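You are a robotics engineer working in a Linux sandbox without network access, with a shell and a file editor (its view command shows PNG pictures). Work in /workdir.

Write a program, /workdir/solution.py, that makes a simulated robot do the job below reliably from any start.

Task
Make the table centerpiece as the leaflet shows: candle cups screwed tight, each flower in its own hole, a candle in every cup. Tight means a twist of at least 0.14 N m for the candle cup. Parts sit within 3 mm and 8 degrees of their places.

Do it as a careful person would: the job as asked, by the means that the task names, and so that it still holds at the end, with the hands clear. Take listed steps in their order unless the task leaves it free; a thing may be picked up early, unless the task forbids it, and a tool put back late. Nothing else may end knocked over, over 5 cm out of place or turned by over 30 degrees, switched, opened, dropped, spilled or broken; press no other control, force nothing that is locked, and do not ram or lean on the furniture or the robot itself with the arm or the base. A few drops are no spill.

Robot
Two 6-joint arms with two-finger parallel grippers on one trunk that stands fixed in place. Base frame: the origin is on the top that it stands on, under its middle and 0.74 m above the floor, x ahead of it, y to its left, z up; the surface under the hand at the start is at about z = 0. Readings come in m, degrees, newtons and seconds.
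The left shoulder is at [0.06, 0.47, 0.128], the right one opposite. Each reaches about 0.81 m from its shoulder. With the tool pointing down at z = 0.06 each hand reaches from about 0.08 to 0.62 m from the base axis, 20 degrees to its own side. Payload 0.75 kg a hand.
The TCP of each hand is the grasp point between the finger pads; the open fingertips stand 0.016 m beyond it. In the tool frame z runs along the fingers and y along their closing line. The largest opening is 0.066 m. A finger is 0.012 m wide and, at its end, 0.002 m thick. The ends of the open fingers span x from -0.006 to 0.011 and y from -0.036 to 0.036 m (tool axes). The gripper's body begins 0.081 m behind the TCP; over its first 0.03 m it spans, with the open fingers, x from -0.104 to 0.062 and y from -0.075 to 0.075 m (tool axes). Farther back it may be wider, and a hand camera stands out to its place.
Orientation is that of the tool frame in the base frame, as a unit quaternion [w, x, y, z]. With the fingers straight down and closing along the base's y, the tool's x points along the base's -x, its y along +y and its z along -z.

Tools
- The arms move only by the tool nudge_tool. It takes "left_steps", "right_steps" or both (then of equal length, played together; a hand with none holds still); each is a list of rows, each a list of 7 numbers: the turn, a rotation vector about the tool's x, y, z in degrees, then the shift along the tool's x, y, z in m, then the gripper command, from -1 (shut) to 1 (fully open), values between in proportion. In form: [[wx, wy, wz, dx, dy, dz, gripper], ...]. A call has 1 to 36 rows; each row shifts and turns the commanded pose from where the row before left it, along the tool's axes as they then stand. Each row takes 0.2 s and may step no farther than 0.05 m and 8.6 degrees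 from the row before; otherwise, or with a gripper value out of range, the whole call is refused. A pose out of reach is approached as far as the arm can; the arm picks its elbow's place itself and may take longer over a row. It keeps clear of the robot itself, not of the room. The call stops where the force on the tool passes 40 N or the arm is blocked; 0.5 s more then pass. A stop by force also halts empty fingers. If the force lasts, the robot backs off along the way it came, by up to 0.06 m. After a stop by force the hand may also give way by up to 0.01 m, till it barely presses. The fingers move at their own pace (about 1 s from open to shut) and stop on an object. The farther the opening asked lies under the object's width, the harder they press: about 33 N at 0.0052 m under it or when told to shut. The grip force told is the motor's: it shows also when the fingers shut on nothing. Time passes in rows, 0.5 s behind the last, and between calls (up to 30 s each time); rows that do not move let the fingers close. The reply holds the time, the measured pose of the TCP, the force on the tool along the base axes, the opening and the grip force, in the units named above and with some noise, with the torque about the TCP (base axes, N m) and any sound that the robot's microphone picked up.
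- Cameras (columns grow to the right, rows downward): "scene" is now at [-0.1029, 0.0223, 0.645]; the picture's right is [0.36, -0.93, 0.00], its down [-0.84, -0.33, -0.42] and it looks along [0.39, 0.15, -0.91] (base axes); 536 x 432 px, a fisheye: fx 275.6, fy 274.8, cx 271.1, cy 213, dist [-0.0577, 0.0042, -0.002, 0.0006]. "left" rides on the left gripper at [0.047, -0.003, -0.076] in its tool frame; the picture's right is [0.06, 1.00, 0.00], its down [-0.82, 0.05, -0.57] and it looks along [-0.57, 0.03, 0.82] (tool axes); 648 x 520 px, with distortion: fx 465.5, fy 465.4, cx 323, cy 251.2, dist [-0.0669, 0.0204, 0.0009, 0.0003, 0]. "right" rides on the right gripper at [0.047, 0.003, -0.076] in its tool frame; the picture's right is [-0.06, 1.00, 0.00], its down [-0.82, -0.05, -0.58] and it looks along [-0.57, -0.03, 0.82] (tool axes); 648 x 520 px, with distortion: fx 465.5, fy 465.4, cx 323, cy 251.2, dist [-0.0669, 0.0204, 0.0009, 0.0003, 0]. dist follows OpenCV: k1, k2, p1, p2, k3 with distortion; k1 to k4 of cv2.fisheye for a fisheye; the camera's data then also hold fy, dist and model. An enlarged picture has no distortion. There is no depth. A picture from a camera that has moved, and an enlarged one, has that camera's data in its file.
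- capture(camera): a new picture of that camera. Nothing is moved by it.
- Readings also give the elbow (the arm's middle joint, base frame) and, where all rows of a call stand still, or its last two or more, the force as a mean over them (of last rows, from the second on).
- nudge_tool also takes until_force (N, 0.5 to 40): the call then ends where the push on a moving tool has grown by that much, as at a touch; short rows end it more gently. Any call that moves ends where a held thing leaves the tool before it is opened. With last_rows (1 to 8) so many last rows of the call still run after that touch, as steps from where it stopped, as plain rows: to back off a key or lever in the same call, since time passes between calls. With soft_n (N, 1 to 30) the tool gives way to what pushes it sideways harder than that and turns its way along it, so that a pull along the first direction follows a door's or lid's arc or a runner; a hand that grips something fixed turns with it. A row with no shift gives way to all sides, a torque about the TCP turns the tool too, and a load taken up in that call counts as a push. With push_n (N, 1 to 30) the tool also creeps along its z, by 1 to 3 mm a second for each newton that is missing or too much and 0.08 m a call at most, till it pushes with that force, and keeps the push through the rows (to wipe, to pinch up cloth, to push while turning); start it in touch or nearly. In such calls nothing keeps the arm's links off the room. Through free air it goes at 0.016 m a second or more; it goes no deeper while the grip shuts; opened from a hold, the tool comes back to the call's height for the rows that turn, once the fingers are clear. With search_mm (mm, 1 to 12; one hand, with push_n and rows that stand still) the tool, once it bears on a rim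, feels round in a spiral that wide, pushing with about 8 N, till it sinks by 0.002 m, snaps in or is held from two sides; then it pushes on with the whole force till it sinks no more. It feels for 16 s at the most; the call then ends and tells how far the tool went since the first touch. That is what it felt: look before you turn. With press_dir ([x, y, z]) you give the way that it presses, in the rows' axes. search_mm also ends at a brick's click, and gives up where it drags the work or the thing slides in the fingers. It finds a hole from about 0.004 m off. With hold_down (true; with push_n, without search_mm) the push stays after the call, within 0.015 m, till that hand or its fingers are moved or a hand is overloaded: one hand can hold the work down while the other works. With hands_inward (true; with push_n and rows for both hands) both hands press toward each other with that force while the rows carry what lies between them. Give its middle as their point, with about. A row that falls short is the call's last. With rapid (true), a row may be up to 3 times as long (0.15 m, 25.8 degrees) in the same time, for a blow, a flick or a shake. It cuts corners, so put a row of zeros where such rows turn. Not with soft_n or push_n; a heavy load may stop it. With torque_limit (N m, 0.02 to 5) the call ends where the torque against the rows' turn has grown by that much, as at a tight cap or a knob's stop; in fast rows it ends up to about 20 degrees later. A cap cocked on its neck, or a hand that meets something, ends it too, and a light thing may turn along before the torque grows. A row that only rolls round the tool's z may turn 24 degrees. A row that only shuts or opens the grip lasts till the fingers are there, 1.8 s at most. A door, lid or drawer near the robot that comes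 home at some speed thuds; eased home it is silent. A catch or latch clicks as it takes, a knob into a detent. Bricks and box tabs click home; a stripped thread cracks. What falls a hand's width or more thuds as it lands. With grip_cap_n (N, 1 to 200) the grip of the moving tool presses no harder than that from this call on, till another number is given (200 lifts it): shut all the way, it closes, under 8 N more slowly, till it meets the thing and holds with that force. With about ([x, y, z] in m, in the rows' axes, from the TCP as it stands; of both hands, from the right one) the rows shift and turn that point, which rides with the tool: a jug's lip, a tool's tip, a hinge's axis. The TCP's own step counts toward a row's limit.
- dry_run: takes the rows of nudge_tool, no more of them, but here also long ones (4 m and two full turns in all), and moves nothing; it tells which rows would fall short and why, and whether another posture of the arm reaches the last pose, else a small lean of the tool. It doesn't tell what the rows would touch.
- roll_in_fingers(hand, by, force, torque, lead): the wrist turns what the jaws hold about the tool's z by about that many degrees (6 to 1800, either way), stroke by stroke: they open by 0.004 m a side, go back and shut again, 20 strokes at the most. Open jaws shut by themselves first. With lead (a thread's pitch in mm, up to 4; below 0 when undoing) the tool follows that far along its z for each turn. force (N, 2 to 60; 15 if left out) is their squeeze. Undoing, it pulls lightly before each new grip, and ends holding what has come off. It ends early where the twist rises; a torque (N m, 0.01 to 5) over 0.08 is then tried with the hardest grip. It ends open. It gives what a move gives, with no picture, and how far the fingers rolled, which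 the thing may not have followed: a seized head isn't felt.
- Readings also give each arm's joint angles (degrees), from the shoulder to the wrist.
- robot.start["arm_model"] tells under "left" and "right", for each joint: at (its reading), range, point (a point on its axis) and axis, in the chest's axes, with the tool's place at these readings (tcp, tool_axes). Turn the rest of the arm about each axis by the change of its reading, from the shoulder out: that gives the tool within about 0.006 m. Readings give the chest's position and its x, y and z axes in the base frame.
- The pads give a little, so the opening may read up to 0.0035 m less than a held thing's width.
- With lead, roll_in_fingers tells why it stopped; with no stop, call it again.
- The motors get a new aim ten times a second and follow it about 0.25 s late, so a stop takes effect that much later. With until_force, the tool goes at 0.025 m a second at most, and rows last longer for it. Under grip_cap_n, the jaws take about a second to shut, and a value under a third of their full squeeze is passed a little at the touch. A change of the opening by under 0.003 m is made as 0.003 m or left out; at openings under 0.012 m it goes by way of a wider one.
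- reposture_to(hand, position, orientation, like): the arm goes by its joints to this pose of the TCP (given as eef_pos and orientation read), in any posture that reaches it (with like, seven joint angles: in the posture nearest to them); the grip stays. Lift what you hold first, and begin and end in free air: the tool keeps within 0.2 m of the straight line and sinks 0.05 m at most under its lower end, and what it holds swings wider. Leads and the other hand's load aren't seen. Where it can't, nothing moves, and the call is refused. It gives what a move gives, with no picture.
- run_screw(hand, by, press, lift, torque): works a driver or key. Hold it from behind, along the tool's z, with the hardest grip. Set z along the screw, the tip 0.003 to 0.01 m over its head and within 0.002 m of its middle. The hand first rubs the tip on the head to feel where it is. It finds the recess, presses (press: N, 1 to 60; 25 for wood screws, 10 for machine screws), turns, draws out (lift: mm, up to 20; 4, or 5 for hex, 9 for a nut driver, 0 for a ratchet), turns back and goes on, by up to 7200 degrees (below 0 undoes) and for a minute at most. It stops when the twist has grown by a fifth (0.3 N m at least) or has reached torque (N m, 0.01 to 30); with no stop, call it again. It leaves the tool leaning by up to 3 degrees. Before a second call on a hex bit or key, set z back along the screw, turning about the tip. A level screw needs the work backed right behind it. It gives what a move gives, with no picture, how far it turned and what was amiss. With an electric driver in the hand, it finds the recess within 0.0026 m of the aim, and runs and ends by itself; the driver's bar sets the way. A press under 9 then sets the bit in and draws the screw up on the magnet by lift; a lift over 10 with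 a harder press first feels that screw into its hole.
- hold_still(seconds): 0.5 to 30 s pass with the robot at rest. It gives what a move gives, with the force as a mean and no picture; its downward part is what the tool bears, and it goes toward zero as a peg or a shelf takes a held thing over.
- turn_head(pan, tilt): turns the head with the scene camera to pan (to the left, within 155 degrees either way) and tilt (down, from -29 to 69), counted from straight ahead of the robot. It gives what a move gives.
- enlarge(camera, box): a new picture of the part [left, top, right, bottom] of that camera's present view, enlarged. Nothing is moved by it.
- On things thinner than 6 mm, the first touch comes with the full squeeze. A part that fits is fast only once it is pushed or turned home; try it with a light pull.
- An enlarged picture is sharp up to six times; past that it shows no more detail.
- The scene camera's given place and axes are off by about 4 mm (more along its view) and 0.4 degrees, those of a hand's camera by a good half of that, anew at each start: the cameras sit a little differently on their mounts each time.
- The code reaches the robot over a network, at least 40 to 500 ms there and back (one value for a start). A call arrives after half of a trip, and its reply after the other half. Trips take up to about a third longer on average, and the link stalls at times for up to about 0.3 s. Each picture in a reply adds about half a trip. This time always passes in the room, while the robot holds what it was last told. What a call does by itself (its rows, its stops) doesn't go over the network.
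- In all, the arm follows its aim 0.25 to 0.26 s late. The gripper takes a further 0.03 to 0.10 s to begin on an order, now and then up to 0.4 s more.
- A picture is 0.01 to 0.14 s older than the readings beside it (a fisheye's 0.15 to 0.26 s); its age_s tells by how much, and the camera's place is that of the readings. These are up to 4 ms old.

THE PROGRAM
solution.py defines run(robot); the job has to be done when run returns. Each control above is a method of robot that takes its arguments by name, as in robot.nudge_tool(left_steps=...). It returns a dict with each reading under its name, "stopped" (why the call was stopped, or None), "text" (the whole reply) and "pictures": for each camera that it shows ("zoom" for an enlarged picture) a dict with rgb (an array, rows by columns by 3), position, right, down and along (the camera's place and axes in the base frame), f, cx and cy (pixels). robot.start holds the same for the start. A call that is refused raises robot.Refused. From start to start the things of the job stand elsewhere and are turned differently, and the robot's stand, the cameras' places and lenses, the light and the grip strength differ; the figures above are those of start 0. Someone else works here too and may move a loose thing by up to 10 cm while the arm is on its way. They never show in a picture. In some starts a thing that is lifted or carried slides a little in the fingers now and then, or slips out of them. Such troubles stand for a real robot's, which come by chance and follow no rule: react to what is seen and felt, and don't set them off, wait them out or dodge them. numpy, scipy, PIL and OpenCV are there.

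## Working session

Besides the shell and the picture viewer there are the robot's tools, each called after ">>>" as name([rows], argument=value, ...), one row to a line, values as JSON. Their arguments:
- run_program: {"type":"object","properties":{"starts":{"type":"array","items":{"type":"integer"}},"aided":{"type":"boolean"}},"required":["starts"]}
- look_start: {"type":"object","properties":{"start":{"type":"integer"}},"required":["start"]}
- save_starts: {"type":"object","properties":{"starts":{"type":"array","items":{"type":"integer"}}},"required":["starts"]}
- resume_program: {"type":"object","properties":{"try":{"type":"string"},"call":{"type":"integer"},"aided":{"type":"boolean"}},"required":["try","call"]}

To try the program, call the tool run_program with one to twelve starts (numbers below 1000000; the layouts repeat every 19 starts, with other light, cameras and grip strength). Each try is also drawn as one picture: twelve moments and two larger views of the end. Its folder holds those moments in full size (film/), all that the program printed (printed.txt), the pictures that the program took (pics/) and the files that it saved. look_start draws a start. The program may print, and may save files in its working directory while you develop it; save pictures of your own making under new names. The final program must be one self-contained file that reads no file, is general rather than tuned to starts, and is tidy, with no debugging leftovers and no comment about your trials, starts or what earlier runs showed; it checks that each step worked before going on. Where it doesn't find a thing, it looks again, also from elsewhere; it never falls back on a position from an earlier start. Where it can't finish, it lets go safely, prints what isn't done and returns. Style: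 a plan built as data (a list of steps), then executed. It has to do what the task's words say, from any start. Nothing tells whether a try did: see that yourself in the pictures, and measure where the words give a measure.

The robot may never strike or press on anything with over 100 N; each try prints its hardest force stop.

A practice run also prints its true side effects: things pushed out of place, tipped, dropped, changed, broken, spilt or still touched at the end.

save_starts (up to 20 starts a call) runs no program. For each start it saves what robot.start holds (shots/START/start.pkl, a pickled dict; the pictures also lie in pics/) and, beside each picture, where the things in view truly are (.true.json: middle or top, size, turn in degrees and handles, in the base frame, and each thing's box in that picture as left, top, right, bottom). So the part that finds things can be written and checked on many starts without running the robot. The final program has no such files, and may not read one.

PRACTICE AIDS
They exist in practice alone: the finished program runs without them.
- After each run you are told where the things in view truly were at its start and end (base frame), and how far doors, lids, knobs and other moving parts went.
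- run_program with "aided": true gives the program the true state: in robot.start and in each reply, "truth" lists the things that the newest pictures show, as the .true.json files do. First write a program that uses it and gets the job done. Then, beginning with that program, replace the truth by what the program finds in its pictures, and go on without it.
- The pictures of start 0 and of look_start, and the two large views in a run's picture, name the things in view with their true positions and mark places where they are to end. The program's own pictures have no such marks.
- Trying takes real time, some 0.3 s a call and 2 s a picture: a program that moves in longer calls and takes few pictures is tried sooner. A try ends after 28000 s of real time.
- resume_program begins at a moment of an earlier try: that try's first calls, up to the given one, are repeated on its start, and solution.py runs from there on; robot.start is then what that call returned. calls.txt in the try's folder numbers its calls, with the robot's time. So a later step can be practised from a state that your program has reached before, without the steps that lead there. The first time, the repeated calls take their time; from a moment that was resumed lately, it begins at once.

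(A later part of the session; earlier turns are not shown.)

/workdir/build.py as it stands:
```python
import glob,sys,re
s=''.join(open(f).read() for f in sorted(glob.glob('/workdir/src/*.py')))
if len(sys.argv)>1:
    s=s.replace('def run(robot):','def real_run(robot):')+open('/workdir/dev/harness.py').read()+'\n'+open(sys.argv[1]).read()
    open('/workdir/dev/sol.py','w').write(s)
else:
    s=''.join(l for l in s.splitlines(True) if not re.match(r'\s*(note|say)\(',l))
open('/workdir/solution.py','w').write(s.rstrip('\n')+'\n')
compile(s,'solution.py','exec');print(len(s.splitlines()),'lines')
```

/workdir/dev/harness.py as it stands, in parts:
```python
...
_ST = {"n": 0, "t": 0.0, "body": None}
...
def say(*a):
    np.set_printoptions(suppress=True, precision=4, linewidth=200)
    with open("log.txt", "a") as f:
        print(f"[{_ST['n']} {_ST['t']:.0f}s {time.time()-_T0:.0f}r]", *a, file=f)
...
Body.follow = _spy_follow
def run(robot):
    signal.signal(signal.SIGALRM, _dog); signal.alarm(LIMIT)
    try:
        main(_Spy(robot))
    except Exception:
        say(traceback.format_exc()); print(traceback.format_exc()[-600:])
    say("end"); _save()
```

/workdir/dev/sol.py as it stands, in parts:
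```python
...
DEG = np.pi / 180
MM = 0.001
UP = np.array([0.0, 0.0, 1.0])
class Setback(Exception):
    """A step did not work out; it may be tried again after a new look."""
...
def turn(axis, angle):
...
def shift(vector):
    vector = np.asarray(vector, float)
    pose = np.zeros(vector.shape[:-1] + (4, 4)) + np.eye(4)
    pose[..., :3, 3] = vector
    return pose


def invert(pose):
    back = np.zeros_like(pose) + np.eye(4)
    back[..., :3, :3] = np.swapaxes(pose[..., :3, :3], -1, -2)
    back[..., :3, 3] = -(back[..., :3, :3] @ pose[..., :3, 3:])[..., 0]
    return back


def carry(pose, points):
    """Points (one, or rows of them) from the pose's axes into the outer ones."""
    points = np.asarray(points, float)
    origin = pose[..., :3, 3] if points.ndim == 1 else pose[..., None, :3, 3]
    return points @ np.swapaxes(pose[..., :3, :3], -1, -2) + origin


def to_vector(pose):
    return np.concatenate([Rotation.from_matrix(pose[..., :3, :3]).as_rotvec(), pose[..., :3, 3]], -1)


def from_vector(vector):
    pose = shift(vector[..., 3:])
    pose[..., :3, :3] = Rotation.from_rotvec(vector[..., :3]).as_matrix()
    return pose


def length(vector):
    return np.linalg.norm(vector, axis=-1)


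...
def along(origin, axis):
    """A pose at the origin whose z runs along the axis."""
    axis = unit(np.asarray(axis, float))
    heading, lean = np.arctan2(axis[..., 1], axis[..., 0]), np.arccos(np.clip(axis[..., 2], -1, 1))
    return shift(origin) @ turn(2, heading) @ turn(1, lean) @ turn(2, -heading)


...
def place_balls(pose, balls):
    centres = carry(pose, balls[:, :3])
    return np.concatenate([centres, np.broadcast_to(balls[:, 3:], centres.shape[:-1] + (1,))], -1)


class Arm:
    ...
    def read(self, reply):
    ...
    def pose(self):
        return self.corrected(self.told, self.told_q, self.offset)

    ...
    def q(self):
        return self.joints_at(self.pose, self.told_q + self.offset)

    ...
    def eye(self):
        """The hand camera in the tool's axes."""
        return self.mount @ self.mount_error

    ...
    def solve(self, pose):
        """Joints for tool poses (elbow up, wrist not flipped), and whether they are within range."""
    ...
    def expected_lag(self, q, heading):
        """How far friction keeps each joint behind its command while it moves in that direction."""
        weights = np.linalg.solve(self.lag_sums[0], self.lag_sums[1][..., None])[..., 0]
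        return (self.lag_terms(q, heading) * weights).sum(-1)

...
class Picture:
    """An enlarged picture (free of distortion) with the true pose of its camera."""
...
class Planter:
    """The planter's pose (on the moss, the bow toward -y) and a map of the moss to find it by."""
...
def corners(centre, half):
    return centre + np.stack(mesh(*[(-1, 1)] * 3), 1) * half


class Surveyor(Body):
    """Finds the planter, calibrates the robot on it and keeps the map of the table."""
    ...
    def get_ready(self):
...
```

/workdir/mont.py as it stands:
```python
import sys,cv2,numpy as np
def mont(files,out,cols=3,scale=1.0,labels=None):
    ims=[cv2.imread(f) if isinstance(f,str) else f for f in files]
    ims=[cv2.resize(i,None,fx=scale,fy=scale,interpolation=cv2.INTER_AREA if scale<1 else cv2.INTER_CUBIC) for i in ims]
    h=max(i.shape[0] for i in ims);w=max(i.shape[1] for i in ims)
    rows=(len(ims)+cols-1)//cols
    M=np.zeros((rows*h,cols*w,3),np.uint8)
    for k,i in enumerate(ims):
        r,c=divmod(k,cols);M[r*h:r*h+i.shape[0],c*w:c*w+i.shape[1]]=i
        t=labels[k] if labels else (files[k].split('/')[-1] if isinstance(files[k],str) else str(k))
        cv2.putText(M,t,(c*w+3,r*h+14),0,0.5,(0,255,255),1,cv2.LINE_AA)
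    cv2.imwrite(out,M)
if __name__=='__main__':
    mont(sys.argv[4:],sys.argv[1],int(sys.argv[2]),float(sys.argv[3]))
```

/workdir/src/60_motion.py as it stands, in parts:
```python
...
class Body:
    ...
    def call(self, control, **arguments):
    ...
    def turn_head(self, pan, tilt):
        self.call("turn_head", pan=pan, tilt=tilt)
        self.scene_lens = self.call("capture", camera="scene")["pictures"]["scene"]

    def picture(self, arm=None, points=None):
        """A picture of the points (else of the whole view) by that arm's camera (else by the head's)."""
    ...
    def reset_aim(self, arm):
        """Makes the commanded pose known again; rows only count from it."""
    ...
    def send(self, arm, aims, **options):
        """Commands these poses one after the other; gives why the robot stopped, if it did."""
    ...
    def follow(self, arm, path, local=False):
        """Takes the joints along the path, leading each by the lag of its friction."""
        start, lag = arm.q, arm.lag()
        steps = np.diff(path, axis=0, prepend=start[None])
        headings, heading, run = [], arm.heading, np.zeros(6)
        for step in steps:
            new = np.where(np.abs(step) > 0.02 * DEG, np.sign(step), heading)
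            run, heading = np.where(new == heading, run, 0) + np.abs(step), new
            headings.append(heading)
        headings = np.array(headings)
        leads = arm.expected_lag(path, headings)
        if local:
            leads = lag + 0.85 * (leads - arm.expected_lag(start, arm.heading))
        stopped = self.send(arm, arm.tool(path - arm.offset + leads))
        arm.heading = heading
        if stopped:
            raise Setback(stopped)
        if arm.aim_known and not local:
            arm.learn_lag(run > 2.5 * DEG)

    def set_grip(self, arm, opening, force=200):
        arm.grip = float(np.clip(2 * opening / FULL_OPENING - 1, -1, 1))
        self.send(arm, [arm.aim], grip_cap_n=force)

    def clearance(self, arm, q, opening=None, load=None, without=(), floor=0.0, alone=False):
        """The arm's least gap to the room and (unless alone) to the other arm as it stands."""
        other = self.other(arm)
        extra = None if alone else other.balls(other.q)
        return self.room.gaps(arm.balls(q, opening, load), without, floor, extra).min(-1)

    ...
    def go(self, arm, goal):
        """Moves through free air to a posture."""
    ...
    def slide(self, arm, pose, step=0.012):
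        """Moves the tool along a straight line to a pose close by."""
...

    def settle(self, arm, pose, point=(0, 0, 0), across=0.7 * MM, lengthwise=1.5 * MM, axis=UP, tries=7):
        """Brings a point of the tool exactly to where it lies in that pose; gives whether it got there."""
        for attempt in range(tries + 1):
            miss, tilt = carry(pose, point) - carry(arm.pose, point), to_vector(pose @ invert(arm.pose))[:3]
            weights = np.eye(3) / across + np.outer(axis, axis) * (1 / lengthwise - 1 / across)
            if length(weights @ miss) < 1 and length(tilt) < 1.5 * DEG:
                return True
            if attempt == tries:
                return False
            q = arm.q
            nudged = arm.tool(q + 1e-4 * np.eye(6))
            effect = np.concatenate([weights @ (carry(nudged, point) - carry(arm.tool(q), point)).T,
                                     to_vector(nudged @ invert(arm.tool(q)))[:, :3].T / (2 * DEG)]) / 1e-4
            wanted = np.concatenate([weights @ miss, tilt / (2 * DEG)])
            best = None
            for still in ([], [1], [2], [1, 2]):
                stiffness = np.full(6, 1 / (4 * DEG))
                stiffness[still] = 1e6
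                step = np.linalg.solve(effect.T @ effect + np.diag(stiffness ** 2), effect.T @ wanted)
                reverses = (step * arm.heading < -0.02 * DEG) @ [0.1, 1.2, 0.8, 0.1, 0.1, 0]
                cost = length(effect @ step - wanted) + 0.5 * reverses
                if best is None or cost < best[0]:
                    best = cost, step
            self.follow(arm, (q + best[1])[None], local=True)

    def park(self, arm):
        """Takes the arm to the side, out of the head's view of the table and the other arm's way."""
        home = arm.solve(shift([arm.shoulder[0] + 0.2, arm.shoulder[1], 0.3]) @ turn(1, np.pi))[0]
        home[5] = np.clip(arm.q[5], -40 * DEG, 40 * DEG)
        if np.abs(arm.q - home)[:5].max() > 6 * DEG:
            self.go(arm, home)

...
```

View /workdir/v/a.png

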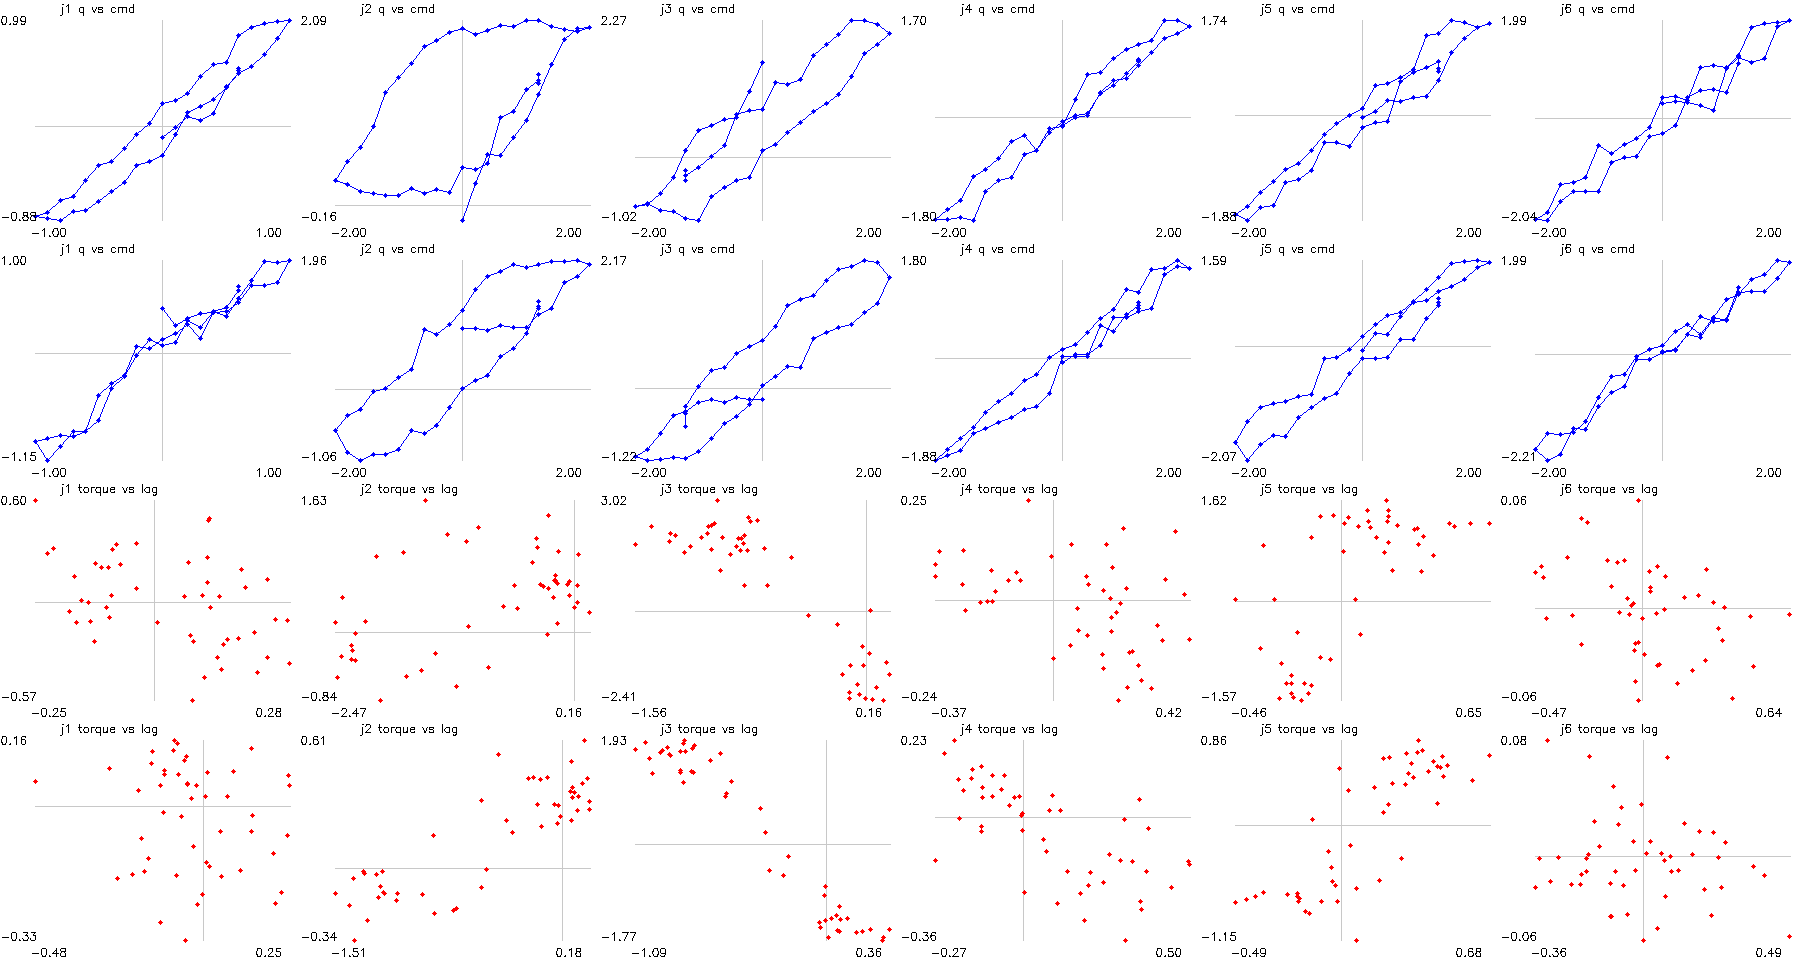

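```bash
cd /workdir && ls runs/011_start2/pics/*.png | xargs -n1 basename | tr '\n' ' '; echo; ls runs/011_start2; df -h /workdir | tail -1; du -sh runs; python3 - <<'E'
import pickle
L=pickle.load(open('runs/011_start2/log.pkl','rb'))
print([e['n'] for e in L if e['tag']=='pic'])
E
sed -n '50,60p' runs/011_start2/calls.txt | cut -c1-150
```

```text
000_left.png 000_right.png 000_scene.png 007_scene.png 008_zoom.png 009_zoom.png 011_zoom.png 014_zoom.png 016_zoom.png 019_zoom.png 022_zoom.png 026_zoom.png 029_zoom.png 031_zoom.png 033_zoom.png 037_zoom.png 040_zoom.png 042_zoom.png 045_zoom.png 047_zoom.png 050_zoom.png 054_zoom.png 056_zoom.png 059_zoom.png 062_zoom.png 063_zoom.png 064_zoom.png 065_zoom.png 066_zoom.png 067_zoom.png 068_zoom.png 070_zoom.png 073_zoom.png 075_zoom.png 078_zoom.png 151_zoom.png 154_zoom.png 156_zoom.png 158_zoom.png 160_zoom.png 162_zoom.png 165_zoom.png 167_zoom.png 
calls.txt
film
film.png
log.pkl
log.txt
pics
printed.txt
solution.py
/dev/vda        252G  1.6G   80G   2% /
116M	runs
[7, 8, 10, 12, 14, 16, 18, 21, 23, 25, 27, 30, 32, 34, 36, 38, 40, 43, 45, 47, 49, 50, 51, 52, 53, 54, 55, 57, 59, 61, 63, 128, 130, 132, 134, 136, 138, 140, 142]
50 97.2 s enlarge
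51 97.4 s enlarge
52 97.6 s enlarge
53 97.7 s enlarge
54 97.9 s enlarge
55 98.1 s enlarge
56 99.7 s nudge_tool
57 100.0 s enlarge
58 103.4 s nudge_tool
59 103.5 s enlarge
60 106.4 s nudge_tool
```

```bash
cd /workdir && cat > dev/load.py <<'E'
import pickle,glob,sys,os,numpy as np,cv2
sys.path.insert(0,'/workdir/dev');sys.path.insert(0,'/workdir')
from sol import *
from mont import mont
np.set_printoptions(suppress=True,precision=4,linewidth=200)
def rundir(n):return glob.glob(f'/workdir/runs/{int(n):03d}_*')[0]
def load(n):
    d=rundir(n);L=pickle.load(open(d+'/log.pkl','rb'))
    F=sorted(glob.glob(d+'/pics/*_zoom.png'),key=lambda f:int(os.path.basename(f).split('_')[0]))
    E=[e for e in L if e['tag']=='pic'];P={}
    F=F[len(F)-len(E):] if len(F)>len(E) else F
    for e,f in zip(E,F):
        P[e['n']]=(e,f)
    class Pics(dict):
        def __getitem__(s,k):
            e,f=dict.__getitem__(s,k)
            p=Picture(dict(rgb=cv2.imread(f)[...,::-1],f=e['f'],cx=e['c'][0],cy=e['c'][1]),e['pose']);p.truth=e['truth'];p.cam=e['cam'];p.n=k;p.e=e
            return p
    return L,Pics(P)
def tags(L,t):return [e for e in L if e['tag']==t]
def bgr(p):return np.ascontiguousarray(p.rgb[...,::-1])
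E
python3 - <<'E'
import sys;sys.path.insert(0,'dev')
from load import *
L,P=load(11)
mont([bgr(P[e['n']]) for e in tags(L,'look')],'v/a.png',4,0.55)
E
```

```text
(no output)
```

View /workdir/v/a.png

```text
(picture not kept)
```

```bash
cd /workdir && cat > src/45_things.py <<'E'
# ---------------------------------------------------------------- the parts

class Shape:
    """A part that is round about its axis. Its z runs from the end that goes into the seat to the top."""

    def __init__(self, name, outline, balls, holds, depth):
        self.name = name
        self.outline = [(colour, MM * np.array(profile, float)) for colour, profile in outline]
        self.balls = MM * np.array([(0, 0, z, radius) for z, radius in balls])
        self.holds = MM * np.array(holds, float)
        self.depth = depth * MM
        self.height = max(profile[:, 0].max() for _, profile in self.outline)


def flower(name, head, middle, width):
    stem = [("green", [(0, 1.2), (4.5, 3), (24, 3)]), ("green", [(24, 6.5), (39, 6.5)])]
    balls = [(3, 3), (10, 3.5), (18, 3.5), (28, 7.5), (35, 7.5), (middle, width / 2 + 2)]
    return Shape(name, stem + [(name, head)], balls, [(29, 13), (middle, width)], -24)


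ROSE = flower("rose", [(39.5, 7), (43, 13), (50, 17.5), (62, 20), (66, 15)], 56, 40)
HYDRANGEA = flower("hydrangea", [(41, 8), (46, 15.5), (53, 19.5), (62, 19.5), (69, 15.5), (74, 7)], 58, 40)
MARIGOLD = flower("marigold", [(42, 8), (46, 15), (52, 18.3), (57, 18.3), (62, 14.5), (66, 7)], 55, 37)
CUP = Shape("cup", [("brass", [(0, 13), (15, 13)]), ("brass", [(15, 21), (17, 21)]), ("brass", [(17, 14.7), (40, 14.7)])],
            [(11, 15), (16, 21), (29, 18)], [(35, 30)], 0)
CANDLE = Shape("candle", [("wax", [(0, 11), (115, 8.3)])],
               [(z, 12 - z / 45) for z in range(10, 125, 13)], [(100, 17.5), (70, 19), (30, 21)], 17)


class Thing:
    """A part on the table, in a hand or in its seat."""

    def __init__(self, shape, pose):
        self.shape, self.pose = shape, pose
        self.holder = self.seat = None

    def balls(self):
        return place_balls(self.pose, self.shape.balls)


def hold_pose(station, angle, beyond=0.0):
    """A part in the tool's axes: gripped at that station, its lower end turned from the tool's z toward x."""
    return shift(UP * np.asarray(beyond)[..., None]) @ turn(1, angle + np.pi) @ shift(-UP * np.asarray(station)[..., None])

E
python3 - <<'E'
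s=open('src/60_motion.py').read()
a=s.index('    def settle(');b=s.index('    def park(')
s=s[:a]+'''    def settle(self, arm, pose, point=(0, 0, 0), across=0.7 * MM, lengthwise=1.5 * MM, axis=UP, tries=8):
        """Brings a point of the tool exactly to where it lies in that pose; gives whether it got there."""
        weights = np.eye(3) / across + np.outer(axis, axis) * (1 / lengthwise - 1 / across)
        last = np.zeros(3)
        for attempt in range(tries + 1):
            miss, tilt = carry(pose, point) - carry(arm.pose, point), to_vector(pose @ invert(arm.pose))[:3]
            if length(weights @ miss) < 1 and length(tilt) < 1.5 * DEG:
                return True
            if attempt == tries:
                return False
            step = miss * np.where(miss * last > 0.6 * last * last, 1.5 if attempt else 0.6, 0.7 if attempt else 0.6)
            lean = shift(carry(arm.aim, point)) @ from_vector(np.append(0.5 * tilt, step)) @ shift(-carry(arm.aim, point))
            stopped = self.send(arm, [lean @ arm.aim])
            if stopped:
                raise Setback(stopped)
            last = miss

'''+s[b:]
s=s.replace('''leads = lag + 0.85 * (leads - arm.expected_lag(start, arm.heading))''','''leads = lag + 0.7 * np.clip(run / (1.5 * DEG), 0, 1) * (leads - lag)''')
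open('src/60_motion.py','w').write(s)
s=open('dev/harness.py').read()
s=s.replace('def run(robot):','''def _key(robot):return tuple(robot.start["left_eef_pos"])+(round(robot.start["pictures"]["scene"]["f"],2),)
def quick_ready(b):
    f='/workdir/dev/cal/%s.pkl'%'_'.join(map(str,_key(b.robot)))
    if not os.path.exists(f):
        views=b.get_ready()
        pickle.dump(dict(arms=[(a.offset,a.mount_error,a.lag_sums) for a in b.arms],planter=b.room.planter.__dict__,scene=b.scene_error,views=[(v.rgb,v.focus,v.centre,v.pose) for v in views]),open('cal_'+os.path.basename(f),'wb'));return views
    c=pickle.load(open(f,'rb'))
    for a,(a.offset,a.mount_error,a.lag_sums) in zip(b.arms,c['arms']):pass
    b.room.planter=Planter.__new__(Planter);b.room.planter.__dict__.update(c['planter']);b.scene_error=c['scene']
    for a in b.arms:b.reset_aim(a);b.park(a)
    b.turn_head(0,60)
    return [Picture(dict(rgb=r,f=f,cx=c_[0],cy=c_[1]),p) for r,f,c_,p in c['views']]
SH={'rose pick':ROSE,'hydrangea pick':HYDRANGEA,'marigold pick':MARIGOLD,'candle cup':CUP,'taper candle':CANDLE}
def true_pose(t):
    h,l=(t['yaw']-90)*DEG,t['tilt']*DEG;ax=np.array([np.cos(h)*np.sin(l),np.sin(h)*np.sin(l),np.cos(l)])
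    return along(np.array(t['centre'])-ax*t['size'][2]/2,ax)
def truth_near(p,P,name=''):
    T=[t for t in p.truth if name in t['name']]
    return min(T,key=lambda t:length(np.array(t['centre'])-P)) if T else None
def run(robot):''')
open('dev/harness.py','w').write(s)
E
mkdir -p dev/cal
cat > dev/exp6.py <<'E'
LIMIT=600
def main(robot):
    b=Surveyor(robot);quick_ready(b);L,R=b.arms;room=b.room;room.unknown=room.unknown[1:]
    def rec(tag,a=R):say(tag,'pos',a.pose[:3,3]*1e3,'aimdz',round((a.aim[2,3]-a.told[2,3])*1e3,1),'roll',round(a.q[5]/DEG,1),'w',a.opening,'F',a.force,'T',a.torque,'ff',_ST['last'].get(a.side+'_finger_force'))
    def look(P,tag,name='cup'):
        p=b.picture(R,corners(P,[.04,.04,.03]));say(tag,truth_near(p,P,name))
    P=np.array([.41,-.252,0]);hold=hold_pose(.035,0.)
    G=along(P,UP)@turn(2,np.arange(0,360,15)*DEG)@invert(hold);q,ok=R.solve(G)
    c=b.clearance(R,q,opening=.05);i=np.argmax(ok*1.+c-np.abs(q[:,5])*.003);G=G[i];say('clear',c[i],q[i]/DEG)
    b.go(R,R.solve(shift(UP*.07)@G)[0]);b.set_grip(R,.05);look(P+[0,0,.02],'hover')
    b.slide(R,shift(UP*.025)@G);rec('pre');say(b.settle(R,shift(UP*.025)@G));b.slide(R,G);rec('at');n=_ST['n'];say(b.settle(R,G),_ST['n']-n);rec('settled')
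    b.set_grip(R,0,15);rec('shut');H=invert(R.pose)@along(P,UP);b.slide(R,shift(UP*.08)@G);rec('lifted');look(R.pose[:3,3]-[0,0,.015],'held')
    S=min([carry(room.planter.pose,[x,0,0]) for x in(-.102,.102)],key=lambda p:p[1]);say('stud',S)
    G=along(S,UP)@turn(2,np.arange(0,360,15)*DEG)@invert(hold);q,ok=R.solve(G);i=np.argmin(np.abs(q[:,5]+100*DEG));G=G[i];say(q[i]/DEG)
    pt=[0,0,.035]
    b.go(R,R.solve(shift(UP*.06)@G)[0]);b.slide(R,shift(UP*.016)@G,.006);n=_ST['n'];say(b.settle(R,shift(UP*.016)@G,pt),_ST['n']-n);rec('above');look(S+[0,0,.03],'above')
    for k in range(12):
        miss=carry(G,pt)-carry(R.pose,pt)
        b.send(R,[shift([miss[0]*.4,miss[1]*.4,-.0015])@R.aim]);rec('down')
    look(S+[0,0,.03],'down')
    r=b.call('roll_in_fingers',hand='right',by=360,force=15,lead=1.5,torque=.2);say(r['text']);rec('rolled');look(S+[0,0,.03],'rolled')
    for k in range(3):
        r=b.call('roll_in_fingers',hand='right',by=720,force=15,lead=1.5,torque=.2);say(r['text'][-500:]);rec('rolled');look(S+[0,0,.03],'rolled')
    b.reset_aim(R);b.set_grip(R,.05);b.slide(R,shift(UP*.08)@R.pose);look(S+[0,0,.03],'end')
E
python3 build.py dev/exp6.py
```

```text
924 lines
```

>>> run_program(starts=[2], aided=true)

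```text
start 2: the program ran to its end; ended at 110 s after 58 calls; force stops 0; side effects: posy cup is still touched; picture: runs/013_start2/film.png
truly, at the start (base frame, m): moss planter middle [0.36, -0.03, 0.028], turned -90.0 degrees; rose pick middle [0.227, 0.1, 0.013], turned 157.0 degrees; marigold pick middle [0.203, -0.169, 0.019], turned 41.0 degrees; hydrangea pick middle [0.222, -0.029, 0.02], turned 38.0 degrees; marigold pick middle [0.483, -0.101, 0.019], turned -73.0 degrees; rose pick middle [0.544, -0.253, 0.013], turned 158.0 degrees; rose pick middle [0.066, 0.167, 0.013], turned 16.0 degrees; hydrangea pick middle [0.386, -0.501, 0.02], turned -116.0 degrees; marigold pick middle [0.309, 0.455, 0.019], turned -30.0 degrees; hydrangea pick middle [0.179, -0.28, 0.02], turned -21.0 degrees; rose pick middle [0.198, -0.488, 0.013], turned 10.0 degrees; taper candle middle [0.49, 0.359, 0.071], turned -100.0 degrees; taper candle middle [0.48, 0.3, 0.071], turned -100.0 degrees; taper candle middle [0.47, 0.24, 0.071], turned -100.0 degrees; candle cup middle [0.41, -0.252, 0.02], turned -90.0 degrees; candle cup middle [0.525, -0.354, 0.02], turned 30.0 degrees
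truly, at the end (base frame, m): moss planter middle [0.36, -0.03, 0.028], turned -90.0 degrees; rose pick middle [0.227, 0.1, 0.013], turned 157.0 degrees; marigold pick middle [0.203, -0.169, 0.019], turned 41.0 degrees; hydrangea pick middle [0.222, -0.029, 0.02], turned 38.0 degrees; marigold pick middle [0.483, -0.101, 0.019], turned -73.0 degrees; rose pick middle [0.544, -0.253, 0.013], turned 158.0 degrees; rose pick middle [0.066, 0.167, 0.013], turned 16.0 degrees; hydrangea pick middle [0.386, -0.501, 0.02], turned -116.0 degrees; marigold pick middle [0.309, 0.455, 0.019], turned -30.0 degrees; hydrangea pick middle [0.179, -0.28, 0.02], turned -21.0 degrees; rose pick middle [0.198, -0.488, 0.013], turned 10.0 degrees; taper candle middle [0.49, 0.359, 0.071], turned -100.0 degrees; taper candle middle [0.48, 0.3, 0.071], turned -100.0 degrees; taper candle middle [0.47, 0.24, 0.071], turned -100.0 degrees; candle cup middle [0.412, -0.253, 0.035], turned -94.0 degrees; candle cup middle [0.525, -0.354, 0.02], turned 30.0 degrees
k(R.pose[:3,3]-[0,0,.015],'held')
                                                                ~~~~~~~^^^^^^^^^^^^^^^^^^^
  File "solution.py", line 723, in slide
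    self.follow(arm, np.array(path), local=True)
    ~~~~~~~~~~~^^^^^^^^^^^^^^^^^^^^^^^^^^^^^^^^^
  File "solution.py", line 871, in _spy_follow
    q0 = arm.q; _follow(self, arm, path, local)
                ~~~~~~~^^^^^^^^^^^^^^^^^^^^^^^^
  File "solution.py", line 641, in follow
    raise Setback(stopped)
<run_path>.Setback: stopped in row 3 (right hand): the held thing left the tool; the commanded pose is now the measured one
```

```bash
cd /workdir && cat runs/013_start2/log.txt | sed 's/  */ /g'; ls runs/013_start2; for f in runs/013_start2/cal_*; do cp "$f" "dev/cal/${f##*/cal_}"; done
```

```text
[48 97s 74r] clear 0.01899996279339651 [ 31.917 19.4967 101.8976 0.0001 58.6058 -43.083 ]
[51 102s 78r] hover {'name': 'candle cup', 'centre': [0.41, -0.252, 0.02], 'size': [0.042, 0.042, 0.04], 'yaw': -90.0, 'tilt': 0, 'foot_top_z': [0.0, 0.04]}
[52 103s 80r] pre pos [ 410.2788 -250.8048 60.5192] aimdz 0.2 roll -43.4 w 0.0501 F [ 2.3 -0.4 2.5] T [-0.07 0.11 0. ] ff 0.0
[55 106s 81r] True
[56 107s 82r] at pos [ 410.0093 -252.2216 34.9686] aimdz 0.4 roll -42.9 w 0.0501 F [1.3 1.2 1.7] T [-0.04 0.1 -0.01] ff 0.1
[56 107s 82r] True 0
[56 107s 82r] settled pos [ 410.0093 -252.2216 34.9686] aimdz 0.4 roll -42.9 w 0.0501 F [1.3 1.2 1.7] T [-0.04 0.1 -0.01] ff 0.1
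[57 109s 83r] shut pos [ 408.7441 -252.0174 33.4039] aimdz 2.0 roll -43.1 w 0.0357 F [-0.18 0.81 7.4 ] T [ 0.04 0.2 -0.05] ff 12.3
[58 110s 85r] STOPPED stopped in row 3 (right hand): the held thing left the tool; the commanded pose is now the measured one
[58 110s 85r] Traceback (most recent call last):
 File "solution.py", line 896, in run
 main(_Spy(robot))
 ~~~~^^^^^^^^^^^^^
 File "solution.py", line 912, in main
 b.set_grip(R,0,15);rec('shut');H=invert(R.pose)@along(P,UP);b.slide(R,shift(UP*.08)@G);rec('lifted');look(R.pose[:3,3]-[0,0,.015],'held')
 ~~~~~~~^^^^^^^^^^^^^^^^^^^
 File "solution.py", line 723, in slide
 self.follow(arm, np.array(path), local=True)
 ~~~~~~~~~~~^^^^^^^^^^^^^^^^^^^^^^^^^^^^^^^^^
 File "solution.py", line 871, in _spy_follow
 q0 = arm.q; _follow(self, arm, path, local)
 ~~~~~~~^^^^^^^^^^^^^^^^^^^^^^^^
 File "solution.py", line 641, in follow
 raise Setback(stopped)
<run_path>.Setback: stopped in row 3 (right hand): the held thing left the tool; the commanded pose is now the measured one

[58 110s 85r] end
cal_0.3443_0.0854_0.2604_275.6.pkl
calls.txt
film
film.png
log.pkl
log.txt
pics
printed.txt
solution.py
```

```bash
cd /workdir && python3 - <<'E'
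import sys;sys.path.insert(0,'dev')
from load import *
L,P=load(13)
for e in tags(L,'call')[-2:]:
    print(e['k']);print(e['r']['text'])
E
ls runs/013_start2/film
```

```text
{'right_steps': [[0.0, 0.0, 0.0, 0.0, 0.0, 0.0, -1.0]], 'grip_cap_n': 15}
time: 108.6
left_eef_pos: [0.2593, 0.4699, 0.3061]
left_orientation: [0.012, 0.342, 0.94, 0.002]
left_force: [0.4, -0.1, -0.1]
left_mean force: [0.83, -0.22, -0.02]
left_ft_torque: [0.0, -0.04, 0.02]
left_gripper_width: 0.066
left_finger_force: 0.0
left_joint angles: [-0.2, -28.9, 0.0, 102.2, 0.2, 105.4, -40.2]
left_elbow: [-0.0329, 0.4699, 0.4189]
right_eef_pos: [0.4125, -0.2527, 0.0321]
right_orientation: [0.001, -0.62, 0.784, -0.019]
right_force: [0.7, 0.7, 7.0]
right_mean force: [-0.18, 0.81, 7.4]
right_ft_torque: [0.04, 0.2, -0.05]
right_gripper_width: 0.0357
right_finger_force: 12.3
right_joint angles: [32.7, 19.9, 0.0, 101.9, -2.6, 57.9, -42.6]
right_elbow: [0.193, -0.384, 0.3901]
right joints allow a turn about the tool's z of: [210.0, -130.0]
chest position: [0.0, -0.0001, 0.128]
chest axes: [[1.0, 0.0, 0.0001], [0.0, 1.0, -0.0001], [-0.0001, 0.0001, 1.0]]
head pan, tilt: [0.0, 60.0]
{'right_steps': [[1.195757081736196, -1.0602470220372564, 0.1262400391173891, -0.002535860305003662, -0.004374168301901349, -0.024394068340899747, -1.0], [0.07328962418011702, 0.035757870527050144, 0.06616472499625978, 0.0003447534839138011, -0.0007139145576183781, -0.011735538142561557, -1.0], [0.07135340009277528, 0.034095573538695856, 0.06864995169522413, 0.00034905561748738156, -0.0007190371897299874, -0.011730007853595896, -1.0], [0.06929400191165223, 0.03231959301378614, 0.07102399703296726, 0.0003524277404424736, -0.0007234783373751275, -0.011724171651032012, -1.0], [0.06712045883357026, 0.030438215252329863, 0.07328879472017841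, 0.00035487830980335255, -0.0007272418785859713, -0.011718055464842045, -1.0], [0.06484093237113434, 0.028458987587151305, 0.07544836410748684, 0.0003564178831621245, -0.0007303278485297771, -0.011711683155016514, -1.0], [0.062462472115180856, 0.02638850004197613, 0.07750876323562766, 0.00035705810974351326, -0.0007327314666465412, -0.011705075893037556, -1.0]]}
time: 110.3
left_eef_pos: [0.2594, 0.4699, 0.3061]
left_orientation: [0.012, 0.342, 0.94, 0.002]
left_force: [1.0, -0.4, 1.5]
left_ft_torque: [0.0, 0.1, -0.02]
left_gripper_width: 0.066
left_finger_force: 0.0
left_joint angles: [-0.2, -28.9, 0.0, 102.2, 0.2, 105.4, -40.2]
left_elbow: [-0.0329, 0.4699, 0.4189]
right_eef_pos: [0.4131, -0.2544, 0.0563]
right_orientation: [-0.006, -0.62, 0.784, -0.021]
right_force: [0.1, -1.2, -1.1]
right_ft_torque: [0.04, -0.04, 0.03]
right_gripper_width: 0.0291
right_finger_force: 15.7
right_joint angles: [32.6, 18.0, 0.0, 99.6, -2.7, 62.9, -42.9]
right_elbow: [0.1862, -0.389, 0.3949]
right joints allow a turn about the tool's z of: [210.0, -130.0]
chest position: [0.0, -0.0001, 0.128]
chest axes: [[1.0, 0.0, 0.0], [0.0, 1.0, 0.0], [0.0, 0.0, 1.0]]
head pan, tilt: [0.0, 60.0]
stopped in row 3 (right hand): the held thing left the tool; the commanded pose is now the measured one
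00_0s.png
01_9s.png
02_16s.png
03_29s.png
04_37s.png
05_54s.png
06_60s.png
07_75s.png
08_83s.png
09_97s.png
10_102s.png
11_110s.png
```

View /workdir/runs/013_start2/film.png

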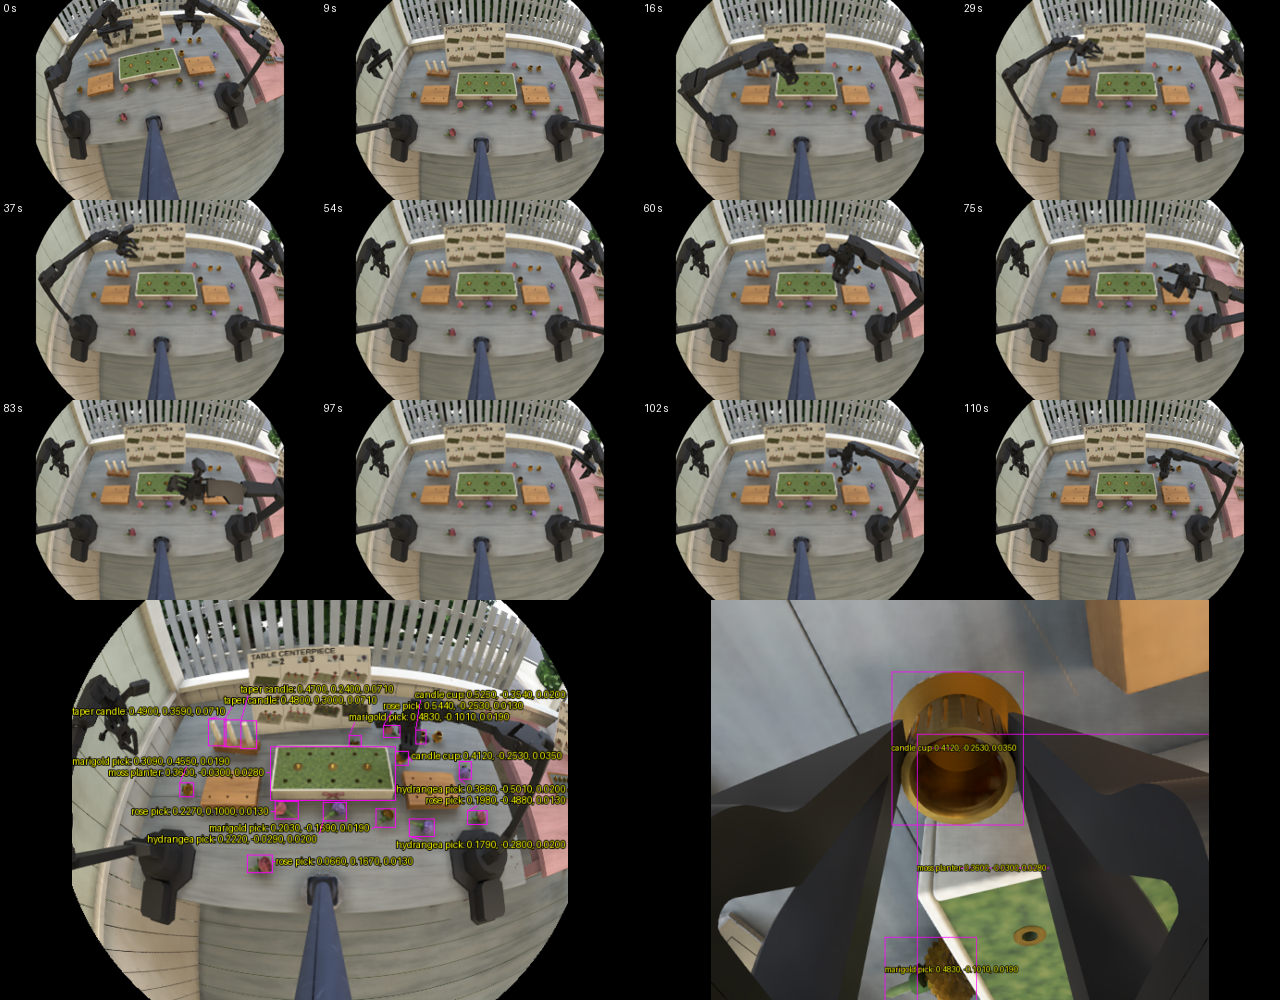

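```bash
cd /workdir && sed -i 's/hold_pose(.035,0.)/hold_pose(.039,0.)/; s/pt=\[0,0,.035\]/pt=[0,0,.039]/' dev/exp6.py && python3 build.py dev/exp6.py
```

```text
924 lines
```

>>> run_program(starts=[2], aided=true)

```text
start 2: the program ran to its end; ended at 193 s after 60 calls; force stops 0; side effects: none; picture: runs/014_start2/film.png
truly, at the start (base frame, m): moss planter middle [0.36, -0.03, 0.028], turned -90.0 degrees; rose pick middle [0.227, 0.1, 0.013], turned 157.0 degrees; marigold pick middle [0.203, -0.169, 0.019], turned 41.0 degrees; hydrangea pick middle [0.222, -0.029, 0.02], turned 38.0 degrees; marigold pick middle [0.483, -0.101, 0.019], turned -73.0 degrees; rose pick middle [0.544, -0.253, 0.013], turned 158.0 degrees; rose pick middle [0.066, 0.167, 0.013], turned 16.0 degrees; hydrangea pick middle [0.386, -0.501, 0.02], turned -116.0 degrees; marigold pick middle [0.309, 0.455, 0.019], turned -30.0 degrees; hydrangea pick middle [0.179, -0.28, 0.02], turned -21.0 degrees; rose pick middle [0.198, -0.488, 0.013], turned 10.0 degrees; taper candle middle [0.49, 0.359, 0.071], turned -100.0 degrees; taper candle middle [0.48, 0.3, 0.071], turned -100.0 degrees; taper candle middle [0.47, 0.24, 0.071], turned -100.0 degrees; candle cup middle [0.41, -0.252, 0.02], turned -90.0 degrees; candle cup middle [0.525, -0.354, 0.02], turned 30.0 degrees
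truly, at the end (base frame, m): moss planter middle [0.36, -0.031, 0.028], turned -90.0 degrees; rose pick middle [0.227, 0.1, 0.013], turned 157.0 degrees; marigold pick middle [0.203, -0.169, 0.019], turned 41.0 degrees; hydrangea pick middle [0.222, -0.029, 0.02], turned 38.0 degrees; marigold pick middle [0.483, -0.101, 0.019], turned -73.0 degrees; rose pick middle [0.066, 0.167, 0.013], turned 16.0 degrees; hydrangea pick middle [0.386, -0.501, 0.02], turned -116.0 degrees; marigold pick middle [0.309, 0.455, 0.019], turned -30.0 degrees; hydrangea pick middle [0.179, -0.28, 0.02], turned -21.0 degrees; rose pick middle [0.198, -0.488, 0.013], turned 10.0 degrees; taper candle middle [0.49, 0.359, 0.071], turned -100.0 degrees; taper candle middle [0.48, 0.3, 0.071], turned -100.0 degrees; taper candle middle [0.47, 0.24, 0.071], turned -100.0 degrees; candle cup middle [0.36, -0.133, 0.068], turned -96.0 degrees; candle cup middle [0.525, -0.354, 0.02], turned 30.0 degrees; candle cup middle [0.53, -0.428, 0.02], turned -65.0 degrees
```

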